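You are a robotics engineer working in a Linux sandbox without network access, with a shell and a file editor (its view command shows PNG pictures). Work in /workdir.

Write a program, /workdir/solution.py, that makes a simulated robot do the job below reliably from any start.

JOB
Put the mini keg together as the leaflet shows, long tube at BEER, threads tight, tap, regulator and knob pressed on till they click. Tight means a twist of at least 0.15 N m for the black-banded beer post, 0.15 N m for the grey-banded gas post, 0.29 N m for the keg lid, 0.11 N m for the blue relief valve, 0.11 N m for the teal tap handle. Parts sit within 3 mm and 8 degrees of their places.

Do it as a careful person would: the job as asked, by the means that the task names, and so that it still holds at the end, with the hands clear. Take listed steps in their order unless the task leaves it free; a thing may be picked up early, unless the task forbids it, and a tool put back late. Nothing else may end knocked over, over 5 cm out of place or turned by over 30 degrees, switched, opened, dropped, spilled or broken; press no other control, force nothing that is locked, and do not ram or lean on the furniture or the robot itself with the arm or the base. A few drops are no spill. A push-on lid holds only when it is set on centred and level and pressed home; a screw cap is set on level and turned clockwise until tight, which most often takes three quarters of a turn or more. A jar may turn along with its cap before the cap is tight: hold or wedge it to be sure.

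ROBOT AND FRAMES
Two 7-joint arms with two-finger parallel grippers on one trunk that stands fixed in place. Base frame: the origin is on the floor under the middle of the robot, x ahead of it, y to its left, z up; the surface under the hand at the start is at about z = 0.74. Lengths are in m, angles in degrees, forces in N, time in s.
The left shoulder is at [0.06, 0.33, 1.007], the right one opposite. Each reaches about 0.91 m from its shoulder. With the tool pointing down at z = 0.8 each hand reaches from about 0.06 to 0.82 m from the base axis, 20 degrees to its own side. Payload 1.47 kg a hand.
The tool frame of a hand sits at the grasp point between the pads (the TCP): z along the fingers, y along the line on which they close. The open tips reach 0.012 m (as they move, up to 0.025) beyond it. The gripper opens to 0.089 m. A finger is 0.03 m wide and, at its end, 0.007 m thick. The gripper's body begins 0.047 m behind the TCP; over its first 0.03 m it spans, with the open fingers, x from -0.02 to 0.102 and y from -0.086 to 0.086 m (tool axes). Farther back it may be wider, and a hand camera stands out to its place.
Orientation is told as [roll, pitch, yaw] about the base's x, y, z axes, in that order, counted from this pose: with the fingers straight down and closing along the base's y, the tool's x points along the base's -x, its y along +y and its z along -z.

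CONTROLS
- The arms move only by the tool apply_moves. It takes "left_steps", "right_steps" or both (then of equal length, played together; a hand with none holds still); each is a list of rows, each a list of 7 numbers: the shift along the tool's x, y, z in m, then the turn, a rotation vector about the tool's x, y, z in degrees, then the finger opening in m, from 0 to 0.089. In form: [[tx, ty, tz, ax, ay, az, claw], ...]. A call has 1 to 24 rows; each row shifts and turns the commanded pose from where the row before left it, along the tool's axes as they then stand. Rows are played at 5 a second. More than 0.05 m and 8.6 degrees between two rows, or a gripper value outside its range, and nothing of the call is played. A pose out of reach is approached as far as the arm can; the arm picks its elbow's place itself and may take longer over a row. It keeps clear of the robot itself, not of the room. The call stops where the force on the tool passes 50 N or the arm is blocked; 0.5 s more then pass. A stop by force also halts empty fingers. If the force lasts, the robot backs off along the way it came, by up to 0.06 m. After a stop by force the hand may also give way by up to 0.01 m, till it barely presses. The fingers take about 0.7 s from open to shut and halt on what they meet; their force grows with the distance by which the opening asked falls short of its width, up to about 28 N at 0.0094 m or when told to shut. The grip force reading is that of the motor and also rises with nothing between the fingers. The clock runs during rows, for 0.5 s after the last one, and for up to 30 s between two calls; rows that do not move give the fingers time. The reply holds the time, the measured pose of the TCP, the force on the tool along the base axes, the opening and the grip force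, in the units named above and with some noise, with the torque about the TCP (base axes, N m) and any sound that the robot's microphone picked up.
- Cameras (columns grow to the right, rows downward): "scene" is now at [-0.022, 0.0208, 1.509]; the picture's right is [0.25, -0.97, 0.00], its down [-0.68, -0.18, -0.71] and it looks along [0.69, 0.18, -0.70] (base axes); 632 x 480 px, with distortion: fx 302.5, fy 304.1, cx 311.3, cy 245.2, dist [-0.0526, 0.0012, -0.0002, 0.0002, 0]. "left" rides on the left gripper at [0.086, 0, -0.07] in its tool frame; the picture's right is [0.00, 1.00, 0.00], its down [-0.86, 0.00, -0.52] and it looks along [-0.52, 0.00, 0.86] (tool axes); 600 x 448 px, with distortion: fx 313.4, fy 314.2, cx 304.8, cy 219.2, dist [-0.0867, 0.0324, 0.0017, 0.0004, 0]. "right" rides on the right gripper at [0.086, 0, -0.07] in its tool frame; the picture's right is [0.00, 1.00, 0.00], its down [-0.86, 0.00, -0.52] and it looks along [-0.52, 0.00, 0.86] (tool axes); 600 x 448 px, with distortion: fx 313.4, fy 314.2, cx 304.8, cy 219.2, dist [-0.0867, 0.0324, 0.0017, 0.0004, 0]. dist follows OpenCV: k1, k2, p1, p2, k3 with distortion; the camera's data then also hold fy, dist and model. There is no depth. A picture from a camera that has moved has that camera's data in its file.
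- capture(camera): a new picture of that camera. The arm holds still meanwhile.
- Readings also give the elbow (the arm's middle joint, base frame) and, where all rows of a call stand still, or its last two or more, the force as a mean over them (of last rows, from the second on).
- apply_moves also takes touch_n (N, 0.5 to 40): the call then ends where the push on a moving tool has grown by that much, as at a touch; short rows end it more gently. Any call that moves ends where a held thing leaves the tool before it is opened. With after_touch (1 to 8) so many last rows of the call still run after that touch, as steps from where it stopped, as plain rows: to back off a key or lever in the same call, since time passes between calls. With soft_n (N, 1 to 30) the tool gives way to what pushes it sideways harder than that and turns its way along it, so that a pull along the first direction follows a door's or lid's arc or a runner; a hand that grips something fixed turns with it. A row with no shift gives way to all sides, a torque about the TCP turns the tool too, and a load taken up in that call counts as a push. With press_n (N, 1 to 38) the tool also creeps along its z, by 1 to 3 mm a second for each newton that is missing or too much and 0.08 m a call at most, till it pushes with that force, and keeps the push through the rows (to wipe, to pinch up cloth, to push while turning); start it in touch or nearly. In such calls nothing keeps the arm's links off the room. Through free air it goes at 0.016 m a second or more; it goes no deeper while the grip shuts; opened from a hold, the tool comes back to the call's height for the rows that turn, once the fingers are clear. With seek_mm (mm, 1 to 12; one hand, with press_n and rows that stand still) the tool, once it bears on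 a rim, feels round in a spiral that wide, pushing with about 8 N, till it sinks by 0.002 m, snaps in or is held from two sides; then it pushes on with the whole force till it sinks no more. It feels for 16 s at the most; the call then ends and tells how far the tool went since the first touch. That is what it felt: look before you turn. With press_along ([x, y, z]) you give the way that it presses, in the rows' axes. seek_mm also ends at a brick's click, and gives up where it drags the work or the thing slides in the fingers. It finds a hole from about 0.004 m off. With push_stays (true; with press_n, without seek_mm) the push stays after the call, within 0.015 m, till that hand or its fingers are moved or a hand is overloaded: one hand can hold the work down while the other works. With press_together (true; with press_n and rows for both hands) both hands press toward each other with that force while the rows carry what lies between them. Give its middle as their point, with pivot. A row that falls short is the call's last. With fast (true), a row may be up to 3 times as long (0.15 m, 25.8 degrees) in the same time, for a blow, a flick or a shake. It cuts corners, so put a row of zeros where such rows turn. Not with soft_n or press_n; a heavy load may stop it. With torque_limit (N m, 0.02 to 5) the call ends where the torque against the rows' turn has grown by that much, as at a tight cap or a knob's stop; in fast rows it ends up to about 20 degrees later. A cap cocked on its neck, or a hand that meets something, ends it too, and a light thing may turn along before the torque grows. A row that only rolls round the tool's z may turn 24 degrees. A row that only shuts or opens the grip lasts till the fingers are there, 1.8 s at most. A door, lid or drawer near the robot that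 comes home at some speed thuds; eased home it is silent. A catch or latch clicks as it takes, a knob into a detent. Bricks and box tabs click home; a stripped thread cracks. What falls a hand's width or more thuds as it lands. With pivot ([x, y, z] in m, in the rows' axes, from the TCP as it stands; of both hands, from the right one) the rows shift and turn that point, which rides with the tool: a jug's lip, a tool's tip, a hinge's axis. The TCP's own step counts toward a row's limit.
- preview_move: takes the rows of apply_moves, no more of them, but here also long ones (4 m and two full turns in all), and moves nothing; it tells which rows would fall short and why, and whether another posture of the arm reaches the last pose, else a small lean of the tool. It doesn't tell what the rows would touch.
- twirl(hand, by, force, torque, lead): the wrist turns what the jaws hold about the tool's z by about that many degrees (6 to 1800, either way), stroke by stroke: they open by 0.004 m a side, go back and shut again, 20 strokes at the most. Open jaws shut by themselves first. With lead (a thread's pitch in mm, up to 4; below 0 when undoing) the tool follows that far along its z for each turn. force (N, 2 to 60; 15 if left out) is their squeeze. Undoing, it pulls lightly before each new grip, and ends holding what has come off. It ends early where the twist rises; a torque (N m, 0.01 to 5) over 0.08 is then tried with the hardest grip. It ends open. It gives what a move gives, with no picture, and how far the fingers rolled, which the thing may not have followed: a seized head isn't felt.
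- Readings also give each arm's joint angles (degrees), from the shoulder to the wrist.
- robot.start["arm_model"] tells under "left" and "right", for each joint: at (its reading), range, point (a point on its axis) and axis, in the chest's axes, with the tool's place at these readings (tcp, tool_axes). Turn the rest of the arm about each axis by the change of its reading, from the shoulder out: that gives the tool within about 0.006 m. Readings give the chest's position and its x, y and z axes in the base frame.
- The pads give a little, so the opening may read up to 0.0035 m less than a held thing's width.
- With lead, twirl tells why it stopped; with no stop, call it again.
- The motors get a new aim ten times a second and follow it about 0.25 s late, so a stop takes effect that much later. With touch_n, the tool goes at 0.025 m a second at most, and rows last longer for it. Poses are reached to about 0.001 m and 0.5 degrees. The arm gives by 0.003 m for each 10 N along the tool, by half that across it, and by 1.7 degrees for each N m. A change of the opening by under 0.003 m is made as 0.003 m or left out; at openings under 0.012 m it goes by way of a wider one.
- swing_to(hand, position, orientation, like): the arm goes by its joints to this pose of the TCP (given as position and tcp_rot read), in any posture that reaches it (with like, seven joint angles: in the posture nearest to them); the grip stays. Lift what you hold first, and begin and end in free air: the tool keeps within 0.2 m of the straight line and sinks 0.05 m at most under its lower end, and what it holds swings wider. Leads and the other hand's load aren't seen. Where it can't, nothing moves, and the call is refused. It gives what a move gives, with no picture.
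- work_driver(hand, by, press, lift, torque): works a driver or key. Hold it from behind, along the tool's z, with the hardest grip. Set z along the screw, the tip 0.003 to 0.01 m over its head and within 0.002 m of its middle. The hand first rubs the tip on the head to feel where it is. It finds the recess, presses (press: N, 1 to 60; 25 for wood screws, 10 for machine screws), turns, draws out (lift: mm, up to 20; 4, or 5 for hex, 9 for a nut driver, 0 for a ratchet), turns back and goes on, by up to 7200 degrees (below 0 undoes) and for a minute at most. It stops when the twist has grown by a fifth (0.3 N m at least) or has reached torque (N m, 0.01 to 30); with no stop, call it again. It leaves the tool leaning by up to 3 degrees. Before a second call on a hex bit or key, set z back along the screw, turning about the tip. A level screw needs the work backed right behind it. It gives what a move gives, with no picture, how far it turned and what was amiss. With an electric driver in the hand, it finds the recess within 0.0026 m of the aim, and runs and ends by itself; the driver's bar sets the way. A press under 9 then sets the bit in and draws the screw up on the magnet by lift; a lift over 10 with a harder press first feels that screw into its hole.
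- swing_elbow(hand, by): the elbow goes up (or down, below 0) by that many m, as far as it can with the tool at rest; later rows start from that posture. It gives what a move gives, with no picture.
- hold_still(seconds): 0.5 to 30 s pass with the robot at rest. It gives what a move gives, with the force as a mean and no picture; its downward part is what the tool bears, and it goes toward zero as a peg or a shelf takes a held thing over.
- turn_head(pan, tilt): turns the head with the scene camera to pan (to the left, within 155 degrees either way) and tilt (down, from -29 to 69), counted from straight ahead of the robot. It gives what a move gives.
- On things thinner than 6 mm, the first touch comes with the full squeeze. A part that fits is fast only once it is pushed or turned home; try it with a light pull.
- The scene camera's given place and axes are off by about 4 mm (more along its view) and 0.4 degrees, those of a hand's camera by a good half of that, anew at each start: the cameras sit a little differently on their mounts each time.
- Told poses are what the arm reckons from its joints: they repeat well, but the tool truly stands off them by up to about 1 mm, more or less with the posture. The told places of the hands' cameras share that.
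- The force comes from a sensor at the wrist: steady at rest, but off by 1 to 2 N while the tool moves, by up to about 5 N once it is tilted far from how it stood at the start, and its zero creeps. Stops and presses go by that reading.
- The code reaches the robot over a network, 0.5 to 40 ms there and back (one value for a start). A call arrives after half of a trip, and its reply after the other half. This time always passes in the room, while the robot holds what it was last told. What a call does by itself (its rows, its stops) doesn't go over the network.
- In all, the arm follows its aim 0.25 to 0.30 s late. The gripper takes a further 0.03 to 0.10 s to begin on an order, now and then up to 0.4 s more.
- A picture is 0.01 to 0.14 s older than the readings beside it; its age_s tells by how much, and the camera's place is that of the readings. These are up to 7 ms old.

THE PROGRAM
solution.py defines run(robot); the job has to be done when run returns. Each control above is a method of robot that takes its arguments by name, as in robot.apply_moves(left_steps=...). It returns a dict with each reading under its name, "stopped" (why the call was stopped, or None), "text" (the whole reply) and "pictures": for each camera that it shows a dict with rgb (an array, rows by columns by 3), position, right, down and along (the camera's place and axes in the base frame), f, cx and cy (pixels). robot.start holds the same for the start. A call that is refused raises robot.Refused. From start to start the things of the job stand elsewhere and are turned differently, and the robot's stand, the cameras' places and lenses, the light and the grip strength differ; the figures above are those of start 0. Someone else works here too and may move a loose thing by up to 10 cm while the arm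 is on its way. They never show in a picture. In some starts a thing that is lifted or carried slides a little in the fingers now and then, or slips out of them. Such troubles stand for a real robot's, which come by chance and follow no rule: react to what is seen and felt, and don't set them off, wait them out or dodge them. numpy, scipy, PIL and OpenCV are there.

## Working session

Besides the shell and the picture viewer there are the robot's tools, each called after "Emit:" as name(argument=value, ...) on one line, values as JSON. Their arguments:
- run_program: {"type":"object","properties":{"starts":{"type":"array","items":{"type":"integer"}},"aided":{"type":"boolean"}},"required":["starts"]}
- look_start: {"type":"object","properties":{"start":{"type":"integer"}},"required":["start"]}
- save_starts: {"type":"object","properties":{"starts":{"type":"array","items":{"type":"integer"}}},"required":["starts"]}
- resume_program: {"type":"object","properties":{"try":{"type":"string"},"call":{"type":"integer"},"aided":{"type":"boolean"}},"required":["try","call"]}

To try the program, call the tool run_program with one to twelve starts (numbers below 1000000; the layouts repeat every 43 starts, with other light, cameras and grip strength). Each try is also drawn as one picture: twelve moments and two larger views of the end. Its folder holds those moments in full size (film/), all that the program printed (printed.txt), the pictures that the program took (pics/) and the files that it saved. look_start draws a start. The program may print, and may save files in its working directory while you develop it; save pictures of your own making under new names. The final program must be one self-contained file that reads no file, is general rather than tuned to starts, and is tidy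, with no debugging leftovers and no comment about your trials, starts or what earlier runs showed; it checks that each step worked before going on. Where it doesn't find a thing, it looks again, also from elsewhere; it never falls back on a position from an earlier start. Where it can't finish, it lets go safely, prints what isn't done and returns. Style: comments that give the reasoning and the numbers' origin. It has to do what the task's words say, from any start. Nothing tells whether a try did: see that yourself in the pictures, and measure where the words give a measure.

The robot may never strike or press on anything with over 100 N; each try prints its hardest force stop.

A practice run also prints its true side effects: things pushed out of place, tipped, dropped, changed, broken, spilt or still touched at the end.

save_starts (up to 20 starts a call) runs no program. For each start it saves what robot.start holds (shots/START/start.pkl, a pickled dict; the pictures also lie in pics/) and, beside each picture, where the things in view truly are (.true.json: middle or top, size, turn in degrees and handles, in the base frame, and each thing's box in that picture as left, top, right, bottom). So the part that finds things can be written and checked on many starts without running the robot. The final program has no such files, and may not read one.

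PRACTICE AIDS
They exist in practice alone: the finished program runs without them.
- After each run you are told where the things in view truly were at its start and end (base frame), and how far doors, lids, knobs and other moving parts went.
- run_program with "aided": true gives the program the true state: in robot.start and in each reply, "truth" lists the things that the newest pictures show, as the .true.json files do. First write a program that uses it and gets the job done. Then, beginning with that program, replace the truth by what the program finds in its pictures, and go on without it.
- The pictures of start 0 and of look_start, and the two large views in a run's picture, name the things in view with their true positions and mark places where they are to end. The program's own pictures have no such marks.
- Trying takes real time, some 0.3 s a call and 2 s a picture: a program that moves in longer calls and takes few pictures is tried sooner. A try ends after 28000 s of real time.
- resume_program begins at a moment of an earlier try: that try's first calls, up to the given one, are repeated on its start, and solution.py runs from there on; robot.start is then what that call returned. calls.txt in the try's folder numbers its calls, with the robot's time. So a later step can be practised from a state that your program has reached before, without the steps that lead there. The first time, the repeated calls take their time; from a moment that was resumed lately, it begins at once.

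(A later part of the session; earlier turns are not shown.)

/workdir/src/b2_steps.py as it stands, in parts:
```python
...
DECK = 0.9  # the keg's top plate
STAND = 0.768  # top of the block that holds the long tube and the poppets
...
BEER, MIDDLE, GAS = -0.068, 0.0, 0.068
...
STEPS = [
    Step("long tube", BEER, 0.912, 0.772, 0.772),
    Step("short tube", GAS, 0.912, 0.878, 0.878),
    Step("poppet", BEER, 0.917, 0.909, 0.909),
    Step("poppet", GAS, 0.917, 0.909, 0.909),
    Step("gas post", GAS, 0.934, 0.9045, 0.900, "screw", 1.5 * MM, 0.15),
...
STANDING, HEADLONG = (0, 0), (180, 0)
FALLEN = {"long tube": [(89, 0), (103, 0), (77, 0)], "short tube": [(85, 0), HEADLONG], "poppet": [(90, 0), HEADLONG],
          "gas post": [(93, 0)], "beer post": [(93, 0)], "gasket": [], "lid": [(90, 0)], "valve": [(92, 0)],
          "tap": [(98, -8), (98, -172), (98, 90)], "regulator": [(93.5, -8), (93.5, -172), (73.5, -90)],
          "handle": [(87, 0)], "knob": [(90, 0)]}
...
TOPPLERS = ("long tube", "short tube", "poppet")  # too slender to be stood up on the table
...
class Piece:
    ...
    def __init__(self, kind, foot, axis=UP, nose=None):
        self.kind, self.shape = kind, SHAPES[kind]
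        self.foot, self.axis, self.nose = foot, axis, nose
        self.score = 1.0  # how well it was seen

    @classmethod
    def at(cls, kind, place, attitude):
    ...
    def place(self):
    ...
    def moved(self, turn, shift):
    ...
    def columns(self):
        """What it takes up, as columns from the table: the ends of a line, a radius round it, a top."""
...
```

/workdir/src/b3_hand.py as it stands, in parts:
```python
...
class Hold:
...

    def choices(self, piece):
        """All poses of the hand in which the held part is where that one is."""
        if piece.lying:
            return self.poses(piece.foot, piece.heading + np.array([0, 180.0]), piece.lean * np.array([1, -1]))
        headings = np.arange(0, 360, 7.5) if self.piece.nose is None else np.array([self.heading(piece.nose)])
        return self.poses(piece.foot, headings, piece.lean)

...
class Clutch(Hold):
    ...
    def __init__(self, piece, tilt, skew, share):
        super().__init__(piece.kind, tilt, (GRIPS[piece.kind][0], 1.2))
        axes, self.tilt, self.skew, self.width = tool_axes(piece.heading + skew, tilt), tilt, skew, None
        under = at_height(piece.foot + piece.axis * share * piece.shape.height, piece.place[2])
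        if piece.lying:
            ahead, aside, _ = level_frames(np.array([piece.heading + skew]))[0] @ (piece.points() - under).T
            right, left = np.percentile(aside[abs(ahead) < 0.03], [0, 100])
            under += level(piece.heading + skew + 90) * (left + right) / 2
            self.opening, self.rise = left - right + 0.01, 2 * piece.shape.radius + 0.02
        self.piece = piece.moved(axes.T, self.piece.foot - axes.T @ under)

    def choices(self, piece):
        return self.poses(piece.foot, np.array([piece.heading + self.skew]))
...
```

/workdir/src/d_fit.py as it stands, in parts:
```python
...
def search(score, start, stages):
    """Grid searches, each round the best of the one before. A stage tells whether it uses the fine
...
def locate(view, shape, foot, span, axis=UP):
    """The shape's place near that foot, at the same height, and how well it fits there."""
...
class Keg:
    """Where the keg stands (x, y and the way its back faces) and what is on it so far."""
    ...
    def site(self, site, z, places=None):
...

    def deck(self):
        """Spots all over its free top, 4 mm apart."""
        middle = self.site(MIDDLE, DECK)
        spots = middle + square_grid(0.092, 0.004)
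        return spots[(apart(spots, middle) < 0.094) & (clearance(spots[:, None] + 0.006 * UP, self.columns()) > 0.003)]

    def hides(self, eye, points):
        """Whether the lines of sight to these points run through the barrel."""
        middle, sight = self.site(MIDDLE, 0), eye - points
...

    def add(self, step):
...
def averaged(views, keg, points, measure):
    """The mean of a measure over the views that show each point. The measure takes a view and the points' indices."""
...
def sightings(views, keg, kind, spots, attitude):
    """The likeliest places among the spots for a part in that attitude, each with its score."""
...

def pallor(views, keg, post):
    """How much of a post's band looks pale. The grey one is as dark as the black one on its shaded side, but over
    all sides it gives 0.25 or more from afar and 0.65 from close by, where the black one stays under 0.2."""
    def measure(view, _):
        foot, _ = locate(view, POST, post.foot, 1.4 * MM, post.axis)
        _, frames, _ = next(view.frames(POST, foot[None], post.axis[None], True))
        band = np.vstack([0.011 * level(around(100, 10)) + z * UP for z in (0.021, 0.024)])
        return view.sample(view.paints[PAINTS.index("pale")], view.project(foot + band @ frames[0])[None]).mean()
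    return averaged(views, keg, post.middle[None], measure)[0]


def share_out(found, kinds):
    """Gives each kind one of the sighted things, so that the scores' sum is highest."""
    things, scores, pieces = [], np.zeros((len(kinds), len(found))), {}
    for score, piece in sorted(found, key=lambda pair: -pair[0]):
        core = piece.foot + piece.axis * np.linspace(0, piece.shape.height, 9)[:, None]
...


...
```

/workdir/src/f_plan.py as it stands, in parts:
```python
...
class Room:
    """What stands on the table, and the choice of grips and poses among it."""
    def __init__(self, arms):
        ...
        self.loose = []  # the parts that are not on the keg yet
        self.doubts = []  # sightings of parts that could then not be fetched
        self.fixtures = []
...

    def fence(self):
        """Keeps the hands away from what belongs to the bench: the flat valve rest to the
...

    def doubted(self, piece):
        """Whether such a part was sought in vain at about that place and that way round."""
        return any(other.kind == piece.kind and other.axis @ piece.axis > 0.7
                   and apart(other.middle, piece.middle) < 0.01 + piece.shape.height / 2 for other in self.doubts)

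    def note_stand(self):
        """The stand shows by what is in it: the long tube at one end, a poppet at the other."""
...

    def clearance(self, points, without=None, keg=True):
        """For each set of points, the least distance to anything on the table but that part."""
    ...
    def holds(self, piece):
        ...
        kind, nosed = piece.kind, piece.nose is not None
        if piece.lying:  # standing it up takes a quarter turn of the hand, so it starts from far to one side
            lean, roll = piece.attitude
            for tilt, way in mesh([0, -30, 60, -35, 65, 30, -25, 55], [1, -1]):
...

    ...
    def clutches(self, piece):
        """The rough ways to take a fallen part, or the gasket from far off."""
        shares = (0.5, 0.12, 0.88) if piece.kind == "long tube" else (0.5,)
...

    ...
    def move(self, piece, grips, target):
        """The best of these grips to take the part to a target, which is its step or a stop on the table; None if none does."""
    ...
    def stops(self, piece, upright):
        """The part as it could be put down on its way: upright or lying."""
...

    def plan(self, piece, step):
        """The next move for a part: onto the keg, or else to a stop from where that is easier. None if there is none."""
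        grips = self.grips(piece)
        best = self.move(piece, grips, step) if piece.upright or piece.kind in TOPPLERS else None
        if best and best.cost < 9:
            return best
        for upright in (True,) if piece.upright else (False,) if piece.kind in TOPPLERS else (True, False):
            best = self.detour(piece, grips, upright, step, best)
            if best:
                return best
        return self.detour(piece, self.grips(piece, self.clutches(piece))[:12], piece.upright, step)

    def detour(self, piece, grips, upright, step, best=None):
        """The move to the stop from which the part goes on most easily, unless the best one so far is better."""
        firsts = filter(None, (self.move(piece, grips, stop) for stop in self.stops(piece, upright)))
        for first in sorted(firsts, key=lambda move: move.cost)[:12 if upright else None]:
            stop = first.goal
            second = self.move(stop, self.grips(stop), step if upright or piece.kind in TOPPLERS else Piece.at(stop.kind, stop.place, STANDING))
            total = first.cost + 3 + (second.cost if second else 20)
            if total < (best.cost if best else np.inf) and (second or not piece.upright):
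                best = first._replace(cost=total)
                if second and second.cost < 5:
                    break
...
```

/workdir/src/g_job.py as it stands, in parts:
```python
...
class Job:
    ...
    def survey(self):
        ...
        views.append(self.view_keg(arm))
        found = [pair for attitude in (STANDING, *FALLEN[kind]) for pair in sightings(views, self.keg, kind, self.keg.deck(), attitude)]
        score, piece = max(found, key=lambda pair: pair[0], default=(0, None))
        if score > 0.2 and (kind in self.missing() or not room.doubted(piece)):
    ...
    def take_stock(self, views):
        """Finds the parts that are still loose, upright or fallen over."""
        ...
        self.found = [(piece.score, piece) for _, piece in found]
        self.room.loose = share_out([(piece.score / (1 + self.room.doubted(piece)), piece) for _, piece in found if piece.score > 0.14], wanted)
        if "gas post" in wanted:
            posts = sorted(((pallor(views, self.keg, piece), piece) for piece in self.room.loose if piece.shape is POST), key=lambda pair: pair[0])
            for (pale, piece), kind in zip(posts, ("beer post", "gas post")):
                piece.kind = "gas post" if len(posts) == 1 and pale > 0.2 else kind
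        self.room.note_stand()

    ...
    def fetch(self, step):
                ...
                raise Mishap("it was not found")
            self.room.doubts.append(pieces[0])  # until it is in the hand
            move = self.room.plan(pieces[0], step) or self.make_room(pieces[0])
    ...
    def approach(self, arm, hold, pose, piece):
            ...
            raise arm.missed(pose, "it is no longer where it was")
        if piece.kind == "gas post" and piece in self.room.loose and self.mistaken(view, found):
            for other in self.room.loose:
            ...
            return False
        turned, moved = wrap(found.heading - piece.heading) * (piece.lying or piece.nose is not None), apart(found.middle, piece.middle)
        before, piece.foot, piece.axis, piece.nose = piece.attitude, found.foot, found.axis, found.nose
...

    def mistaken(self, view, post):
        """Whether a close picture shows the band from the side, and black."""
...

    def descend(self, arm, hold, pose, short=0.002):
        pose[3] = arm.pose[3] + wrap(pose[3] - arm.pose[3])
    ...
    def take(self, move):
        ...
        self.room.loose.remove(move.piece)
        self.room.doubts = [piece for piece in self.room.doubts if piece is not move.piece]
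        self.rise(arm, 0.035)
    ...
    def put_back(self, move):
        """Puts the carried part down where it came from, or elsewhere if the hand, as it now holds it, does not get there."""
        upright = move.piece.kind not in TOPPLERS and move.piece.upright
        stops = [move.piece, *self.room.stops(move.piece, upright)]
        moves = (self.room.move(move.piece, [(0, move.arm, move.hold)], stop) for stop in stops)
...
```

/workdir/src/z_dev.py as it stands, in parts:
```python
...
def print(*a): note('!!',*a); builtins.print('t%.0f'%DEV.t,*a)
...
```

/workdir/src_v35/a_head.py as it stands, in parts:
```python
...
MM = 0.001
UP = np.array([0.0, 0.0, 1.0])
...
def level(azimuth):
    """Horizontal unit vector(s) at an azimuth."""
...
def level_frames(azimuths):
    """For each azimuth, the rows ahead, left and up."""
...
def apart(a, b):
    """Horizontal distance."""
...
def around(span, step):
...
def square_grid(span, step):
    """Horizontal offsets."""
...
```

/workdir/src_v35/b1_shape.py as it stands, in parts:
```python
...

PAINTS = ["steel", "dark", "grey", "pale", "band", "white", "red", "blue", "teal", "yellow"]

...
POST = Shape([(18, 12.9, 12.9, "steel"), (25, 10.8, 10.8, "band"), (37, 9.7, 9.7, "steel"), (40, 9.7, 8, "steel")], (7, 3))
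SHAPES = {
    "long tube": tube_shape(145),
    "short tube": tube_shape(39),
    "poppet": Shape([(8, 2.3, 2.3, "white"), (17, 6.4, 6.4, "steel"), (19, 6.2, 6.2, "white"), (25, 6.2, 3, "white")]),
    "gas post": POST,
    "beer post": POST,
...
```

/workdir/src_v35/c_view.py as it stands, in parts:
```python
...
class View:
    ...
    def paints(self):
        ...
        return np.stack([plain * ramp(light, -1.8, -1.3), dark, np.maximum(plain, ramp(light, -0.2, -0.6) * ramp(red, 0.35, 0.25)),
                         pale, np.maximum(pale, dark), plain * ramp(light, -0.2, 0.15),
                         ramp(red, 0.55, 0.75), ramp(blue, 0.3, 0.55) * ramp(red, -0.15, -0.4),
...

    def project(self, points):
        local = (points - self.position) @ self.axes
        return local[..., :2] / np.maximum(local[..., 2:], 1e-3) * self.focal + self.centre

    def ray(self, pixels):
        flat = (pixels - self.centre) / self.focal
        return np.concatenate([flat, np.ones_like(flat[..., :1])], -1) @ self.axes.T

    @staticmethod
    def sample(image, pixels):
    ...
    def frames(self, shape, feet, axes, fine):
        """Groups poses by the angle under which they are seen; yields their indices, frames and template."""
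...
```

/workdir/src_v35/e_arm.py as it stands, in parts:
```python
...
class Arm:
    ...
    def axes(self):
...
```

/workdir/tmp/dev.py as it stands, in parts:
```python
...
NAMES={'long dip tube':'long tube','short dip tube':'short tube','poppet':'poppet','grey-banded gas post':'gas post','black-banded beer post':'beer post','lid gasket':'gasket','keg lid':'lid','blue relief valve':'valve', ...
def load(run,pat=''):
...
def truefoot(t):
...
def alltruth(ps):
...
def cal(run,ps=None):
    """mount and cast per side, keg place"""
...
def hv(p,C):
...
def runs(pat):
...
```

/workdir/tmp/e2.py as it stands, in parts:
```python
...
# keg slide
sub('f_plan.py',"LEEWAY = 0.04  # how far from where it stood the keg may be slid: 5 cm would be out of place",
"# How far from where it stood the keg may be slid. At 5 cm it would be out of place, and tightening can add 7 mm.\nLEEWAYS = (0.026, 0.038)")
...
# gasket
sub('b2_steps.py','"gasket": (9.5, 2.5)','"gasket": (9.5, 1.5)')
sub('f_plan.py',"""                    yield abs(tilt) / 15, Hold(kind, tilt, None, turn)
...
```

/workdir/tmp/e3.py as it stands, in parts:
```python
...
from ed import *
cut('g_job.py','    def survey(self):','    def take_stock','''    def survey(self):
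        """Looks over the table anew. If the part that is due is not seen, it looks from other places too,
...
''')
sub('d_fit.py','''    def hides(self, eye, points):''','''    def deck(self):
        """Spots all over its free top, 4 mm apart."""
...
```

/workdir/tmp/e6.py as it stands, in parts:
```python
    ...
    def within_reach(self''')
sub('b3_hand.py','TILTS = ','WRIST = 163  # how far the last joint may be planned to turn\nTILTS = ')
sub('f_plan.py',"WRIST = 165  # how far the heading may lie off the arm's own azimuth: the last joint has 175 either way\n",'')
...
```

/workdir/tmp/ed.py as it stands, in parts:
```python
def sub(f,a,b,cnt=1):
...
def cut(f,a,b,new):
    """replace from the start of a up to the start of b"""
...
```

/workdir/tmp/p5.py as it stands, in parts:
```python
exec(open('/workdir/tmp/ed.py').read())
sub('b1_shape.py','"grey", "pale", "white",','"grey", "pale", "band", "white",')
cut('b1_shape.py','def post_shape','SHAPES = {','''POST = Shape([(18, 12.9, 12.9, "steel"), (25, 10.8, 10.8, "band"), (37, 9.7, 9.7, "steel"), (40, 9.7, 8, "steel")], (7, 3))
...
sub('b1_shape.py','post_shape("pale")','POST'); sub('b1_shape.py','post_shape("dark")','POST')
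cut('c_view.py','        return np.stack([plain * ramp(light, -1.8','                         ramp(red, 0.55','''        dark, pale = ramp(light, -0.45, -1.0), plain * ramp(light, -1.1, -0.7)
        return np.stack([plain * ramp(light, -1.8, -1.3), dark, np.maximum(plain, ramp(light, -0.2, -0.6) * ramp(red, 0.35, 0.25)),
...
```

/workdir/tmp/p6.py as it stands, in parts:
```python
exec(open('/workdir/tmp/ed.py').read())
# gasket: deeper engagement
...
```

```bash
cd /workdir; cat > tmp/e1.py <<'EOF'
exec(open('/workdir/tmp/ed.py').read())
cut('d_fit.py','def pallor','def share_out','''def pallor(views, keg, post):
    """How bright a post's band is beside its top and the table, in the blue that the wood casts least of. It is about
    -0.5 for the black band and 1 for the grey one, which on its shaded side can get down to -0.2."""
    def measure(view, _):
        foot, _ = locate(view, POST, post.foot, 1.4 * MM, post.axis)
        _, (frame,), _ = next(view.frames(POST, foot[None], post.axis[None], True))
        circle = level(np.arange(0, 360, 15.0))
        band = foot + np.vstack([0.011 * level(around(80, 10)) + z * UP for z in (0.021, 0.023, 0.024)]) @ frame
        band, top, table = (np.log(view.sample(view.rgb, view.project(points)[None])[0, :, 2].clip(0) + 4)
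                            for points in (band, foot + (0.006 * circle + POST.height * UP) @ frame, post.place[:3] + 0.03 * circle))
        return np.percentile(band, 60) - (np.median(top) + np.median(table)) / 2 + 1
    return averaged(views, keg, post.middle[None], measure)[0]


''')
sub('b2_steps.py','''        self.score = 1.0  # how well it was seen
''','''        self.score = 1.0  # how well it was seen
        self.pallor = 0.0  # of a post's band
''')
cut('g_job.py','        if "gas post" in wanted:','        self.room.note_stand()','''        if "gas post" in wanted:
            for post in self.room.posts():
                post.pallor = pallor(views, self.keg, post)
            self.room.name_posts()
''')
cut('g_job.py','        if piece.kind == "gas post" and piece in','        turned, moved =','''        if piece.kind == "gas post" and piece in self.room.loose:
            piece.pallor = (piece.pallor + pallor([view], self.keg, found)) / 2
            self.room.name_posts()
            if piece.kind != "gas post":
                return False
''')
cut('g_job.py','    def mistaken(','    def descend(','')
sub('f_plan.py','''    def note_stand(self):''','''    def posts(self):
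        return [piece for piece in self.loose if piece.shape is POST]

    def name_posts(self):
        """The two differ only in their bands: the paler one is the gas post."""
        for post in self.posts():
            rival = max((other.pallor for other in self.posts() if other is not post), default=0.0)
            post.kind = "gas post" if post.pallor > rival else "beer post"

    def note_stand(self):''')
cut('d_fit.py','    def deck(self):','    def hides','''    def deck(self, margin):
        """Spots all over its free top, 4 mm apart, that keep that margin from its three openings."""
        middle = self.site(MIDDLE, DECK)
        spots = middle + square_grid(0.092, 0.004)
        gaps = np.min([apart(spots, self.site(site, 0)) - shape.radius for site, (shape, _) in self.tops.items()], 0)
        return spots[(apart(spots, middle) < 0.094) & (gaps > margin) & (clearance(spots[:, None] + 0.006 * UP, self.columns()) > 0)]

''')
sub('g_job.py','''        found = [pair for attitude in (STANDING, *FALLEN[kind]) for pair in sightings(views, self.keg, kind, self.keg.deck(), attitude)]
''','''        spots = self.keg.deck(0 if kind == "gasket" else min(SHAPES[kind].radius - 0.002, 0.013))
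        found = [pair for attitude in (STANDING, *FALLEN[kind]) for pair in sightings(views, self.keg, kind, spots, attitude)]
''')
# doubts as a count; clutch first after a failure
cut('f_plan.py','    def doubted(self, piece):','    def posts(','''    def doubted(self, piece):
        """How often such a part was sought in vain before, at about that place and that way round."""
        return sum(other is not piece and other.kind == piece.kind and other.axis @ piece.axis > 0.7
                   and apart(other.middle, piece.middle) < 0.01 + piece.shape.height / 2 for other in self.doubts)

''')
sub('f_plan.py','self.doubts = []  # sightings','self.doubts = set()  # sightings')
sub('g_job.py','self.room.doubts.append(pieces[0])','self.room.doubts.add(pieces[0])')
sub('g_job.py','self.room.doubts = [piece for piece in self.room.doubts if piece is not move.piece]','self.room.doubts.discard(move.piece)')
sub('g_job.py','piece.score / (1 + self.room.doubted(piece))','piece.score / (1 + bool(self.room.doubted(piece)))')
cut('f_plan.py','    def plan(self, piece, step):','    def detour(','''    def plan(self, piece, step):
        """The next move for a part, or None. One that could not be taken as it was seen may lean on something; so the rough way is tried in turn."""
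        if self.doubted(piece) % 2 or piece.shape.ring and piece.foot[2] > STAND:
            return self.rough_plan(piece, step) or self.neat_plan(piece, step)
        return self.neat_plan(piece, step) or self.rough_plan(piece, step)

    def neat_plan(self, piece, step):
        """The move onto the keg, or else to a stop from where that is easier."""
        grips = self.grips(piece)
        best = self.move(piece, grips, step) if piece.upright or piece.kind in TOPPLERS else None
        if best and best.cost < 9:
            return best
        for upright in (True,) if piece.upright else (False,) if piece.kind in TOPPLERS else (True, False):
            best = self.detour(piece, grips, upright, step, best)
            if best:
                break
        return best

    def rough_plan(self, piece, step):
        return self.detour(piece, self.grips(piece, self.clutches(piece))[:12], piece.upright, step)

''')
sub('f_plan.py','"""The rough ways to take a fallen part, or the gasket from far off."""','"""The rough ways to take a fallen part or the gasket."""')
cut('b3_hand.py','''        if piece.lying:
            ahead, aside''','    def choices','''        ahead, aside, _ = level_frames(np.array([piece.heading + skew]))[0] @ (piece.points() - under).T
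        right, left = np.percentile(aside[abs(ahead) < 0.03], [0, 100])
        under += level(piece.heading + skew + 90) * (left + right) / 2
        self.opening, self.rise = left - right + 0.01, 2 * piece.shape.radius + 0.02
        self.piece = piece.moved(axes.T, self.piece.foot * [1, 0, 1] - axes.T @ under)

''')
sub('g_job.py','''        """Puts the carried part down where it came from, or elsewhere if the hand, as it now holds it, does not get there."""''','''        """Puts the carried part down where it came from, unless that was on the keg or the hand, as it now holds it, does not get there."""''')
sub('g_job.py','stops = [move.piece, *self.room.stops(move.piece, upright)]','stops = [*[move.piece] * int(move.piece.place[2] < STAND + 0.01), *self.room.stops(move.piece, upright)]')
EOF
python3 tmp/e1.py; cat > tmp/t77.py <<'EOF'
exec(open('/workdir/tmp/dev.py').read())
import resource,cProfile,pstats
def load2(run,pat):
    for f in sorted(glob.glob('/workdir/runs/%s/p0[01]*.pkl'%run)):
        p=pickle.load(open(f,'rb')); p['no']=f[-7:-4]; yield p
run=sys.argv[1]; ps=list(load2(run,'')); C=cal(run,ps)
rss=lambda:resource.getrusage(resource.RUSAGE_SELF).ru_maxrss//1024
print('loaded',rss())
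j=Job.__new__(Job); j.room=Room([]); j.keg=j.room.keg; j.keg.place=C['keg']; j.room.leaflet.place=ps[15]['leaflet']; j.steps=list(STEPS); j.room.fence()
vs=[hv(p,C) for p in ps[1:15]]; print('views',rss()); [v.paints for v in vs]; print('paints',rss())
cProfile.run('j.take_stock(vs)','/tmp/prof'); print('stock',rss())
pstats.Stats('/tmp/prof').sort_stats('cumtime').print_stats(14)
print([(q.kind,round(q.score,2),round(q.pallor,2)) for q in j.room.loose])
EOF
python3 tmp/t77.py 036_start64 | grep -v '^$' | cut -c1-330
```

```text
loaded 107
views 302
paints 469
stock 497
Thu Dec 24 16:33:09 2026    /tmp/prof
         2603848 function calls (2601792 primitive calls) in 38.680 seconds
   Ordered by: cumulative time
   List reduced from 261 to 14 due to restriction <14>
   ncalls  tottime  percall  cumtime  percall filename:lineno(function)
        1    0.000    0.000   38.680   38.680 {built-in method builtins.exec}
        1    0.000    0.000   38.679   38.679 <string>:1(<module>)
        1    0.008    0.008   38.679   38.679 <string>:197(take_stock)
       31    0.016    0.001   38.501    1.242 <string>:240(sightings)
      282    0.781    0.003   38.310    0.136 <string>:218(averaged)
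      248    0.002    0.000   22.453    0.091 <string>:200(likeness)
     1741    0.133    0.000   21.498    0.012 <string>:205(measure)
     2035    1.685    0.001   17.620    0.009 <string>:124(match)
     2442    6.086    0.002   16.532    0.007 <string>:131(colour)
    33633   16.291    0.000   16.291    0.000 <string>:86(project)
     8092    1.325    0.000   15.042    0.002 <string>:114(follows)
      434    0.204    0.000   12.947    0.030 <string>:246(<lambda>)
   101083    5.022    0.000    5.022    0.000 {method 'reduce' of 'numpy.ufunc' objects}
    26047    1.041    0.000    3.503    0.000 <string>:98(frames)
[('long tube', np.float64(0.43), 0.0), ('short tube', np.float64(0.42), 0.0), ('poppet', np.float64(0.47), 0.0), ('poppet', np.float64(0.43), 0.0), ('gas post', np.float64(0.26), np.float64(0.45)), ('beer post', np.float64(0.38), np.float64(-0.66)), ('gasket', np.float64(0.63), 0.0), ('lid', np.float64(0.59), 0.0), ('valve', np.
```

```bash
cd /workdir; cat > tmp/e1.py <<'EOF'
exec(open('/workdir/tmp/ed.py').read())
cut('c_view.py','    def project(self, points):','    def ray(','''    def project(self, points):
        x, y, z = self.axes.T @ points.reshape(-1, 3).T - (self.position @ self.axes)[:, None]
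        z = np.maximum(z, 1e-3)
        pixels = np.stack([x / z * self.focal[0] + self.centre[0], y / z * self.focal[1] + self.centre[1]], -1)
        return pixels.reshape(*points.shape[:-1], 2)

''')
sub('b1_shape.py','"grey", "pale", "band"','"grey", "band"')
sub('c_view.py','''                         pale, np.maximum(pale, dark),''','''                         np.maximum(pale, dark),''')
EOF
python3 tmp/e1.py; grep -n "\.ray(" src/*.py; python3 tmp/t77.py 036_start64 | grep -v '^$' | cut -c1-130 | sed -n '4,6p;12,24p'
```

```text
stock 483
Thu Dec 24 16:33:52 2026    /tmp/prof
         2973811 function calls (2971755 primitive calls) in 25.718 seconds
        1    0.005    0.005   25.718   25.718 <string>:197(take_stock)
       31    0.016    0.001   25.564    0.825 <string>:240(sightings)
      282    0.775    0.003   25.355    0.090 <string>:218(averaged)
      248    0.002    0.000   14.520    0.059 <string>:200(likeness)
     1741    0.131    0.000   13.629    0.008 <string>:205(measure)
     2442    5.739    0.002   11.124    0.005 <string>:133(colour)
     2035    1.642    0.001   10.726    0.005 <string>:126(match)
      434    0.205    0.000    8.512    0.020 <string>:246(<lambda>)
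     8092    1.234    0.000    8.222    0.001 <string>:116(follows)
   101083    5.088    0.000    5.088    0.000 {method 'reduce' of 'numpy.ufunc' objects}
    33633    3.018    0.000    3.727    0.000 <string>:86(project)
[('long tube', np.float64(0.43), 0.0), ('short tube', np.float64(0.42), 0.0), ('poppet', np.float64(0.47), 0.0), ('poppet', np.flo
```

```bash
cd /workdir; python3 - <<'EOF'
exec(open('/workdir/tmp/ed.py').read())
cut('c_view.py','    def ray(','    @staticmethod','')
EOF
cat >> tmp/dev.py <<'EOF'
def load2(run,pat,glb='p[0-9]*'):
    for f in sorted(glob.glob('/workdir/runs/%s/%s.pkl'%(run,glb))):
        p=pickle.load(open(f,'rb')); p['no']=f[-7:-4]
        if re.search(pat,p['no']+' '+p['tag']): yield p
EOF
cat > tmp/t78.py <<'EOF'
exec(open('/workdir/tmp/dev.py').read())
out=[]
for run in sum([runs(a) for a in sys.argv[1:]],[]):
    ps=list(load2(run,'','p0[01]*'))
    if len(ps)<16: continue
    C=cal(run,ps); vs=[hv(p,C) for p in ps[1:15]]; keg=Keg(); keg.place=C['keg']; r=[]
    for t in alltruth(ps[1:15]):
        if t['name']=='poppet':
            f=truefoot(t); sp=f*[1,1,0]+square_grid(0.008,0.004)
            s=[max([x for x,_ in sightings(vs,keg,'poppet',sp+z*UP,a)],default=0) for z,a in((0.76,STANDING),(0.768,HEADLONG),(0.74,HEADLONG),(0.768,(90,0)))]
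            r.append(np.round(np.array(s[1:])/s[0],2))
    out+=r
print(np.sort(out,0)[-5:])
EOF
python3 tmp/t78.py '036_*' '035_*' '034_*' '033_*'
cat > tmp/t79.py <<'EOF'
exec(open('/workdir/tmp/dev.py').read())
for run in sum([runs(a) for a in sys.argv[1:]],[]):
    ps=list(load2(run,'^0(0|1[0-6])|gas post','p0[0-6]*')); C=cal(run,ps); keg=Keg(); keg.place=C['keg']; msg=[]
    cur=[]; S=[ps[1:15]]
    for p in ps[15:]+[None]:
        if p and p['tag'].startswith('sweep'): cur.append(p)
        else:
            if len(cur)>=8: S.append(cur[:8])
            cur=[]
    for s in S:
        vs=[hv(p,C) for p in s]; m=[]
        for t in alltruth(s):
            k=NAMES[t['name']]
            if 'post' in k and t['centre'][2]<0.8:
                sp=np.array([*t['centre'][:2],0.74])+square_grid(0.004,0.004); f=sightings(vs,keg,k,sp,STANDING if t['tilt']<10 else (93,0))
                if f: m.append('%s%s %.2f'%(k[0],'L' if t['tilt']>10 else '',pallor(vs,keg,max(f,key=lambda a:a[0])[1])))
        msg.append(' '.join(sorted(m)))
    print(run,' | '.join(msg))
EOF
python3 tmp/t79.py '036_*' '034_*' '033_*'
```

```text
[[0.68 0.31 0.45]
 [0.68 0.32 0.46]
 [0.68 0.32 0.46]
 [0.7  0.32 0.47]
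 [0.75 0.38 0.49]]
036_start44 b 0.00 g 0.79
036_start45 b -1.06 g 0.71
036_start46 b -0.78 g -0.01
036_start47 b -0.47 g -0.05
036_start53 b -0.66 g 0.72
036_start56 b -0.59 g 0.29
036_start60 b -0.97 g 0.85
036_start64 b -0.64 g 0.81 | b -0.60 g 0.25 | b -0.59 g 0.14
034_start20 b -0.94 g -0.01 | b -0.87 gL 1.42
034_start22 b -0.75 g 0.45 | b -0.62 g 0.79
034_start23 b -0.84 g 0.75 | b -0.79 g 0.85
034_start24 b -0.61 g 0.39 | b -0.49 g 0.53
033_start14 b -0.80 g 0.42
033_start15 b -0.68 g 0.63
033_start16 b -0.34 g 0.14
033_start17 b -0.72 g 0.94
033_start18 b -0.14 g 0.61 | b -0.64 gL 1.29 | b -0.61 gL 1.23 | b -0.60 gL 1.29 | b -0.47 gL 1.34
033_start4 b -0.54 g 0.23
```

```bash
cd /workdir && ls && ls src && wc -l src/*.py && cat tmp/build.sh && ls runs | tail -20
```

```text
pics
runs
shots
solution.py
src
src_v24
src_v27
src_v28pre
src_v29
src_v31
src_v33
src_v34
src_v35
start0
tmp
a_head.py
b1_shape.py
b2_steps.py
b3_hand.py
c_view.py
d_fit.py
e_arm.py
f_plan.py
g_job.py
z_dev.py
    68 src/a_head.py
   141 src/b1_shape.py
   122 src/b2_steps.py
   151 src/b3_hand.py
   140 src/c_view.py
   389 src/d_fit.py
   227 src/e_arm.py
   280 src/f_plan.py
   562 src/g_job.py
   157 src/z_dev.py
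  2237 total
#!/bin/sh
# usage: build.sh final | dev [True|False]
cd /workdir
if [ "$1" = final ]; then cat src/[a-y]*.py > solution.py; else (cat src/[a-z]*.py; echo "CHEAT=${2:-False}"; [ -n "$3" ] && cat $3) > solution.py; fi
python3 -c "import ast;ast.parse(open('solution.py').read())" && wc -l solution.py
034_start20
034_start22
034_start23
034_start24
035_start0
035_start19
035_start25
035_start27
035_start28
035_start29
035_start30
035_start31
036_start44
036_start45
036_start46
036_start47
036_start53
036_start56
036_start60
036_start64
```

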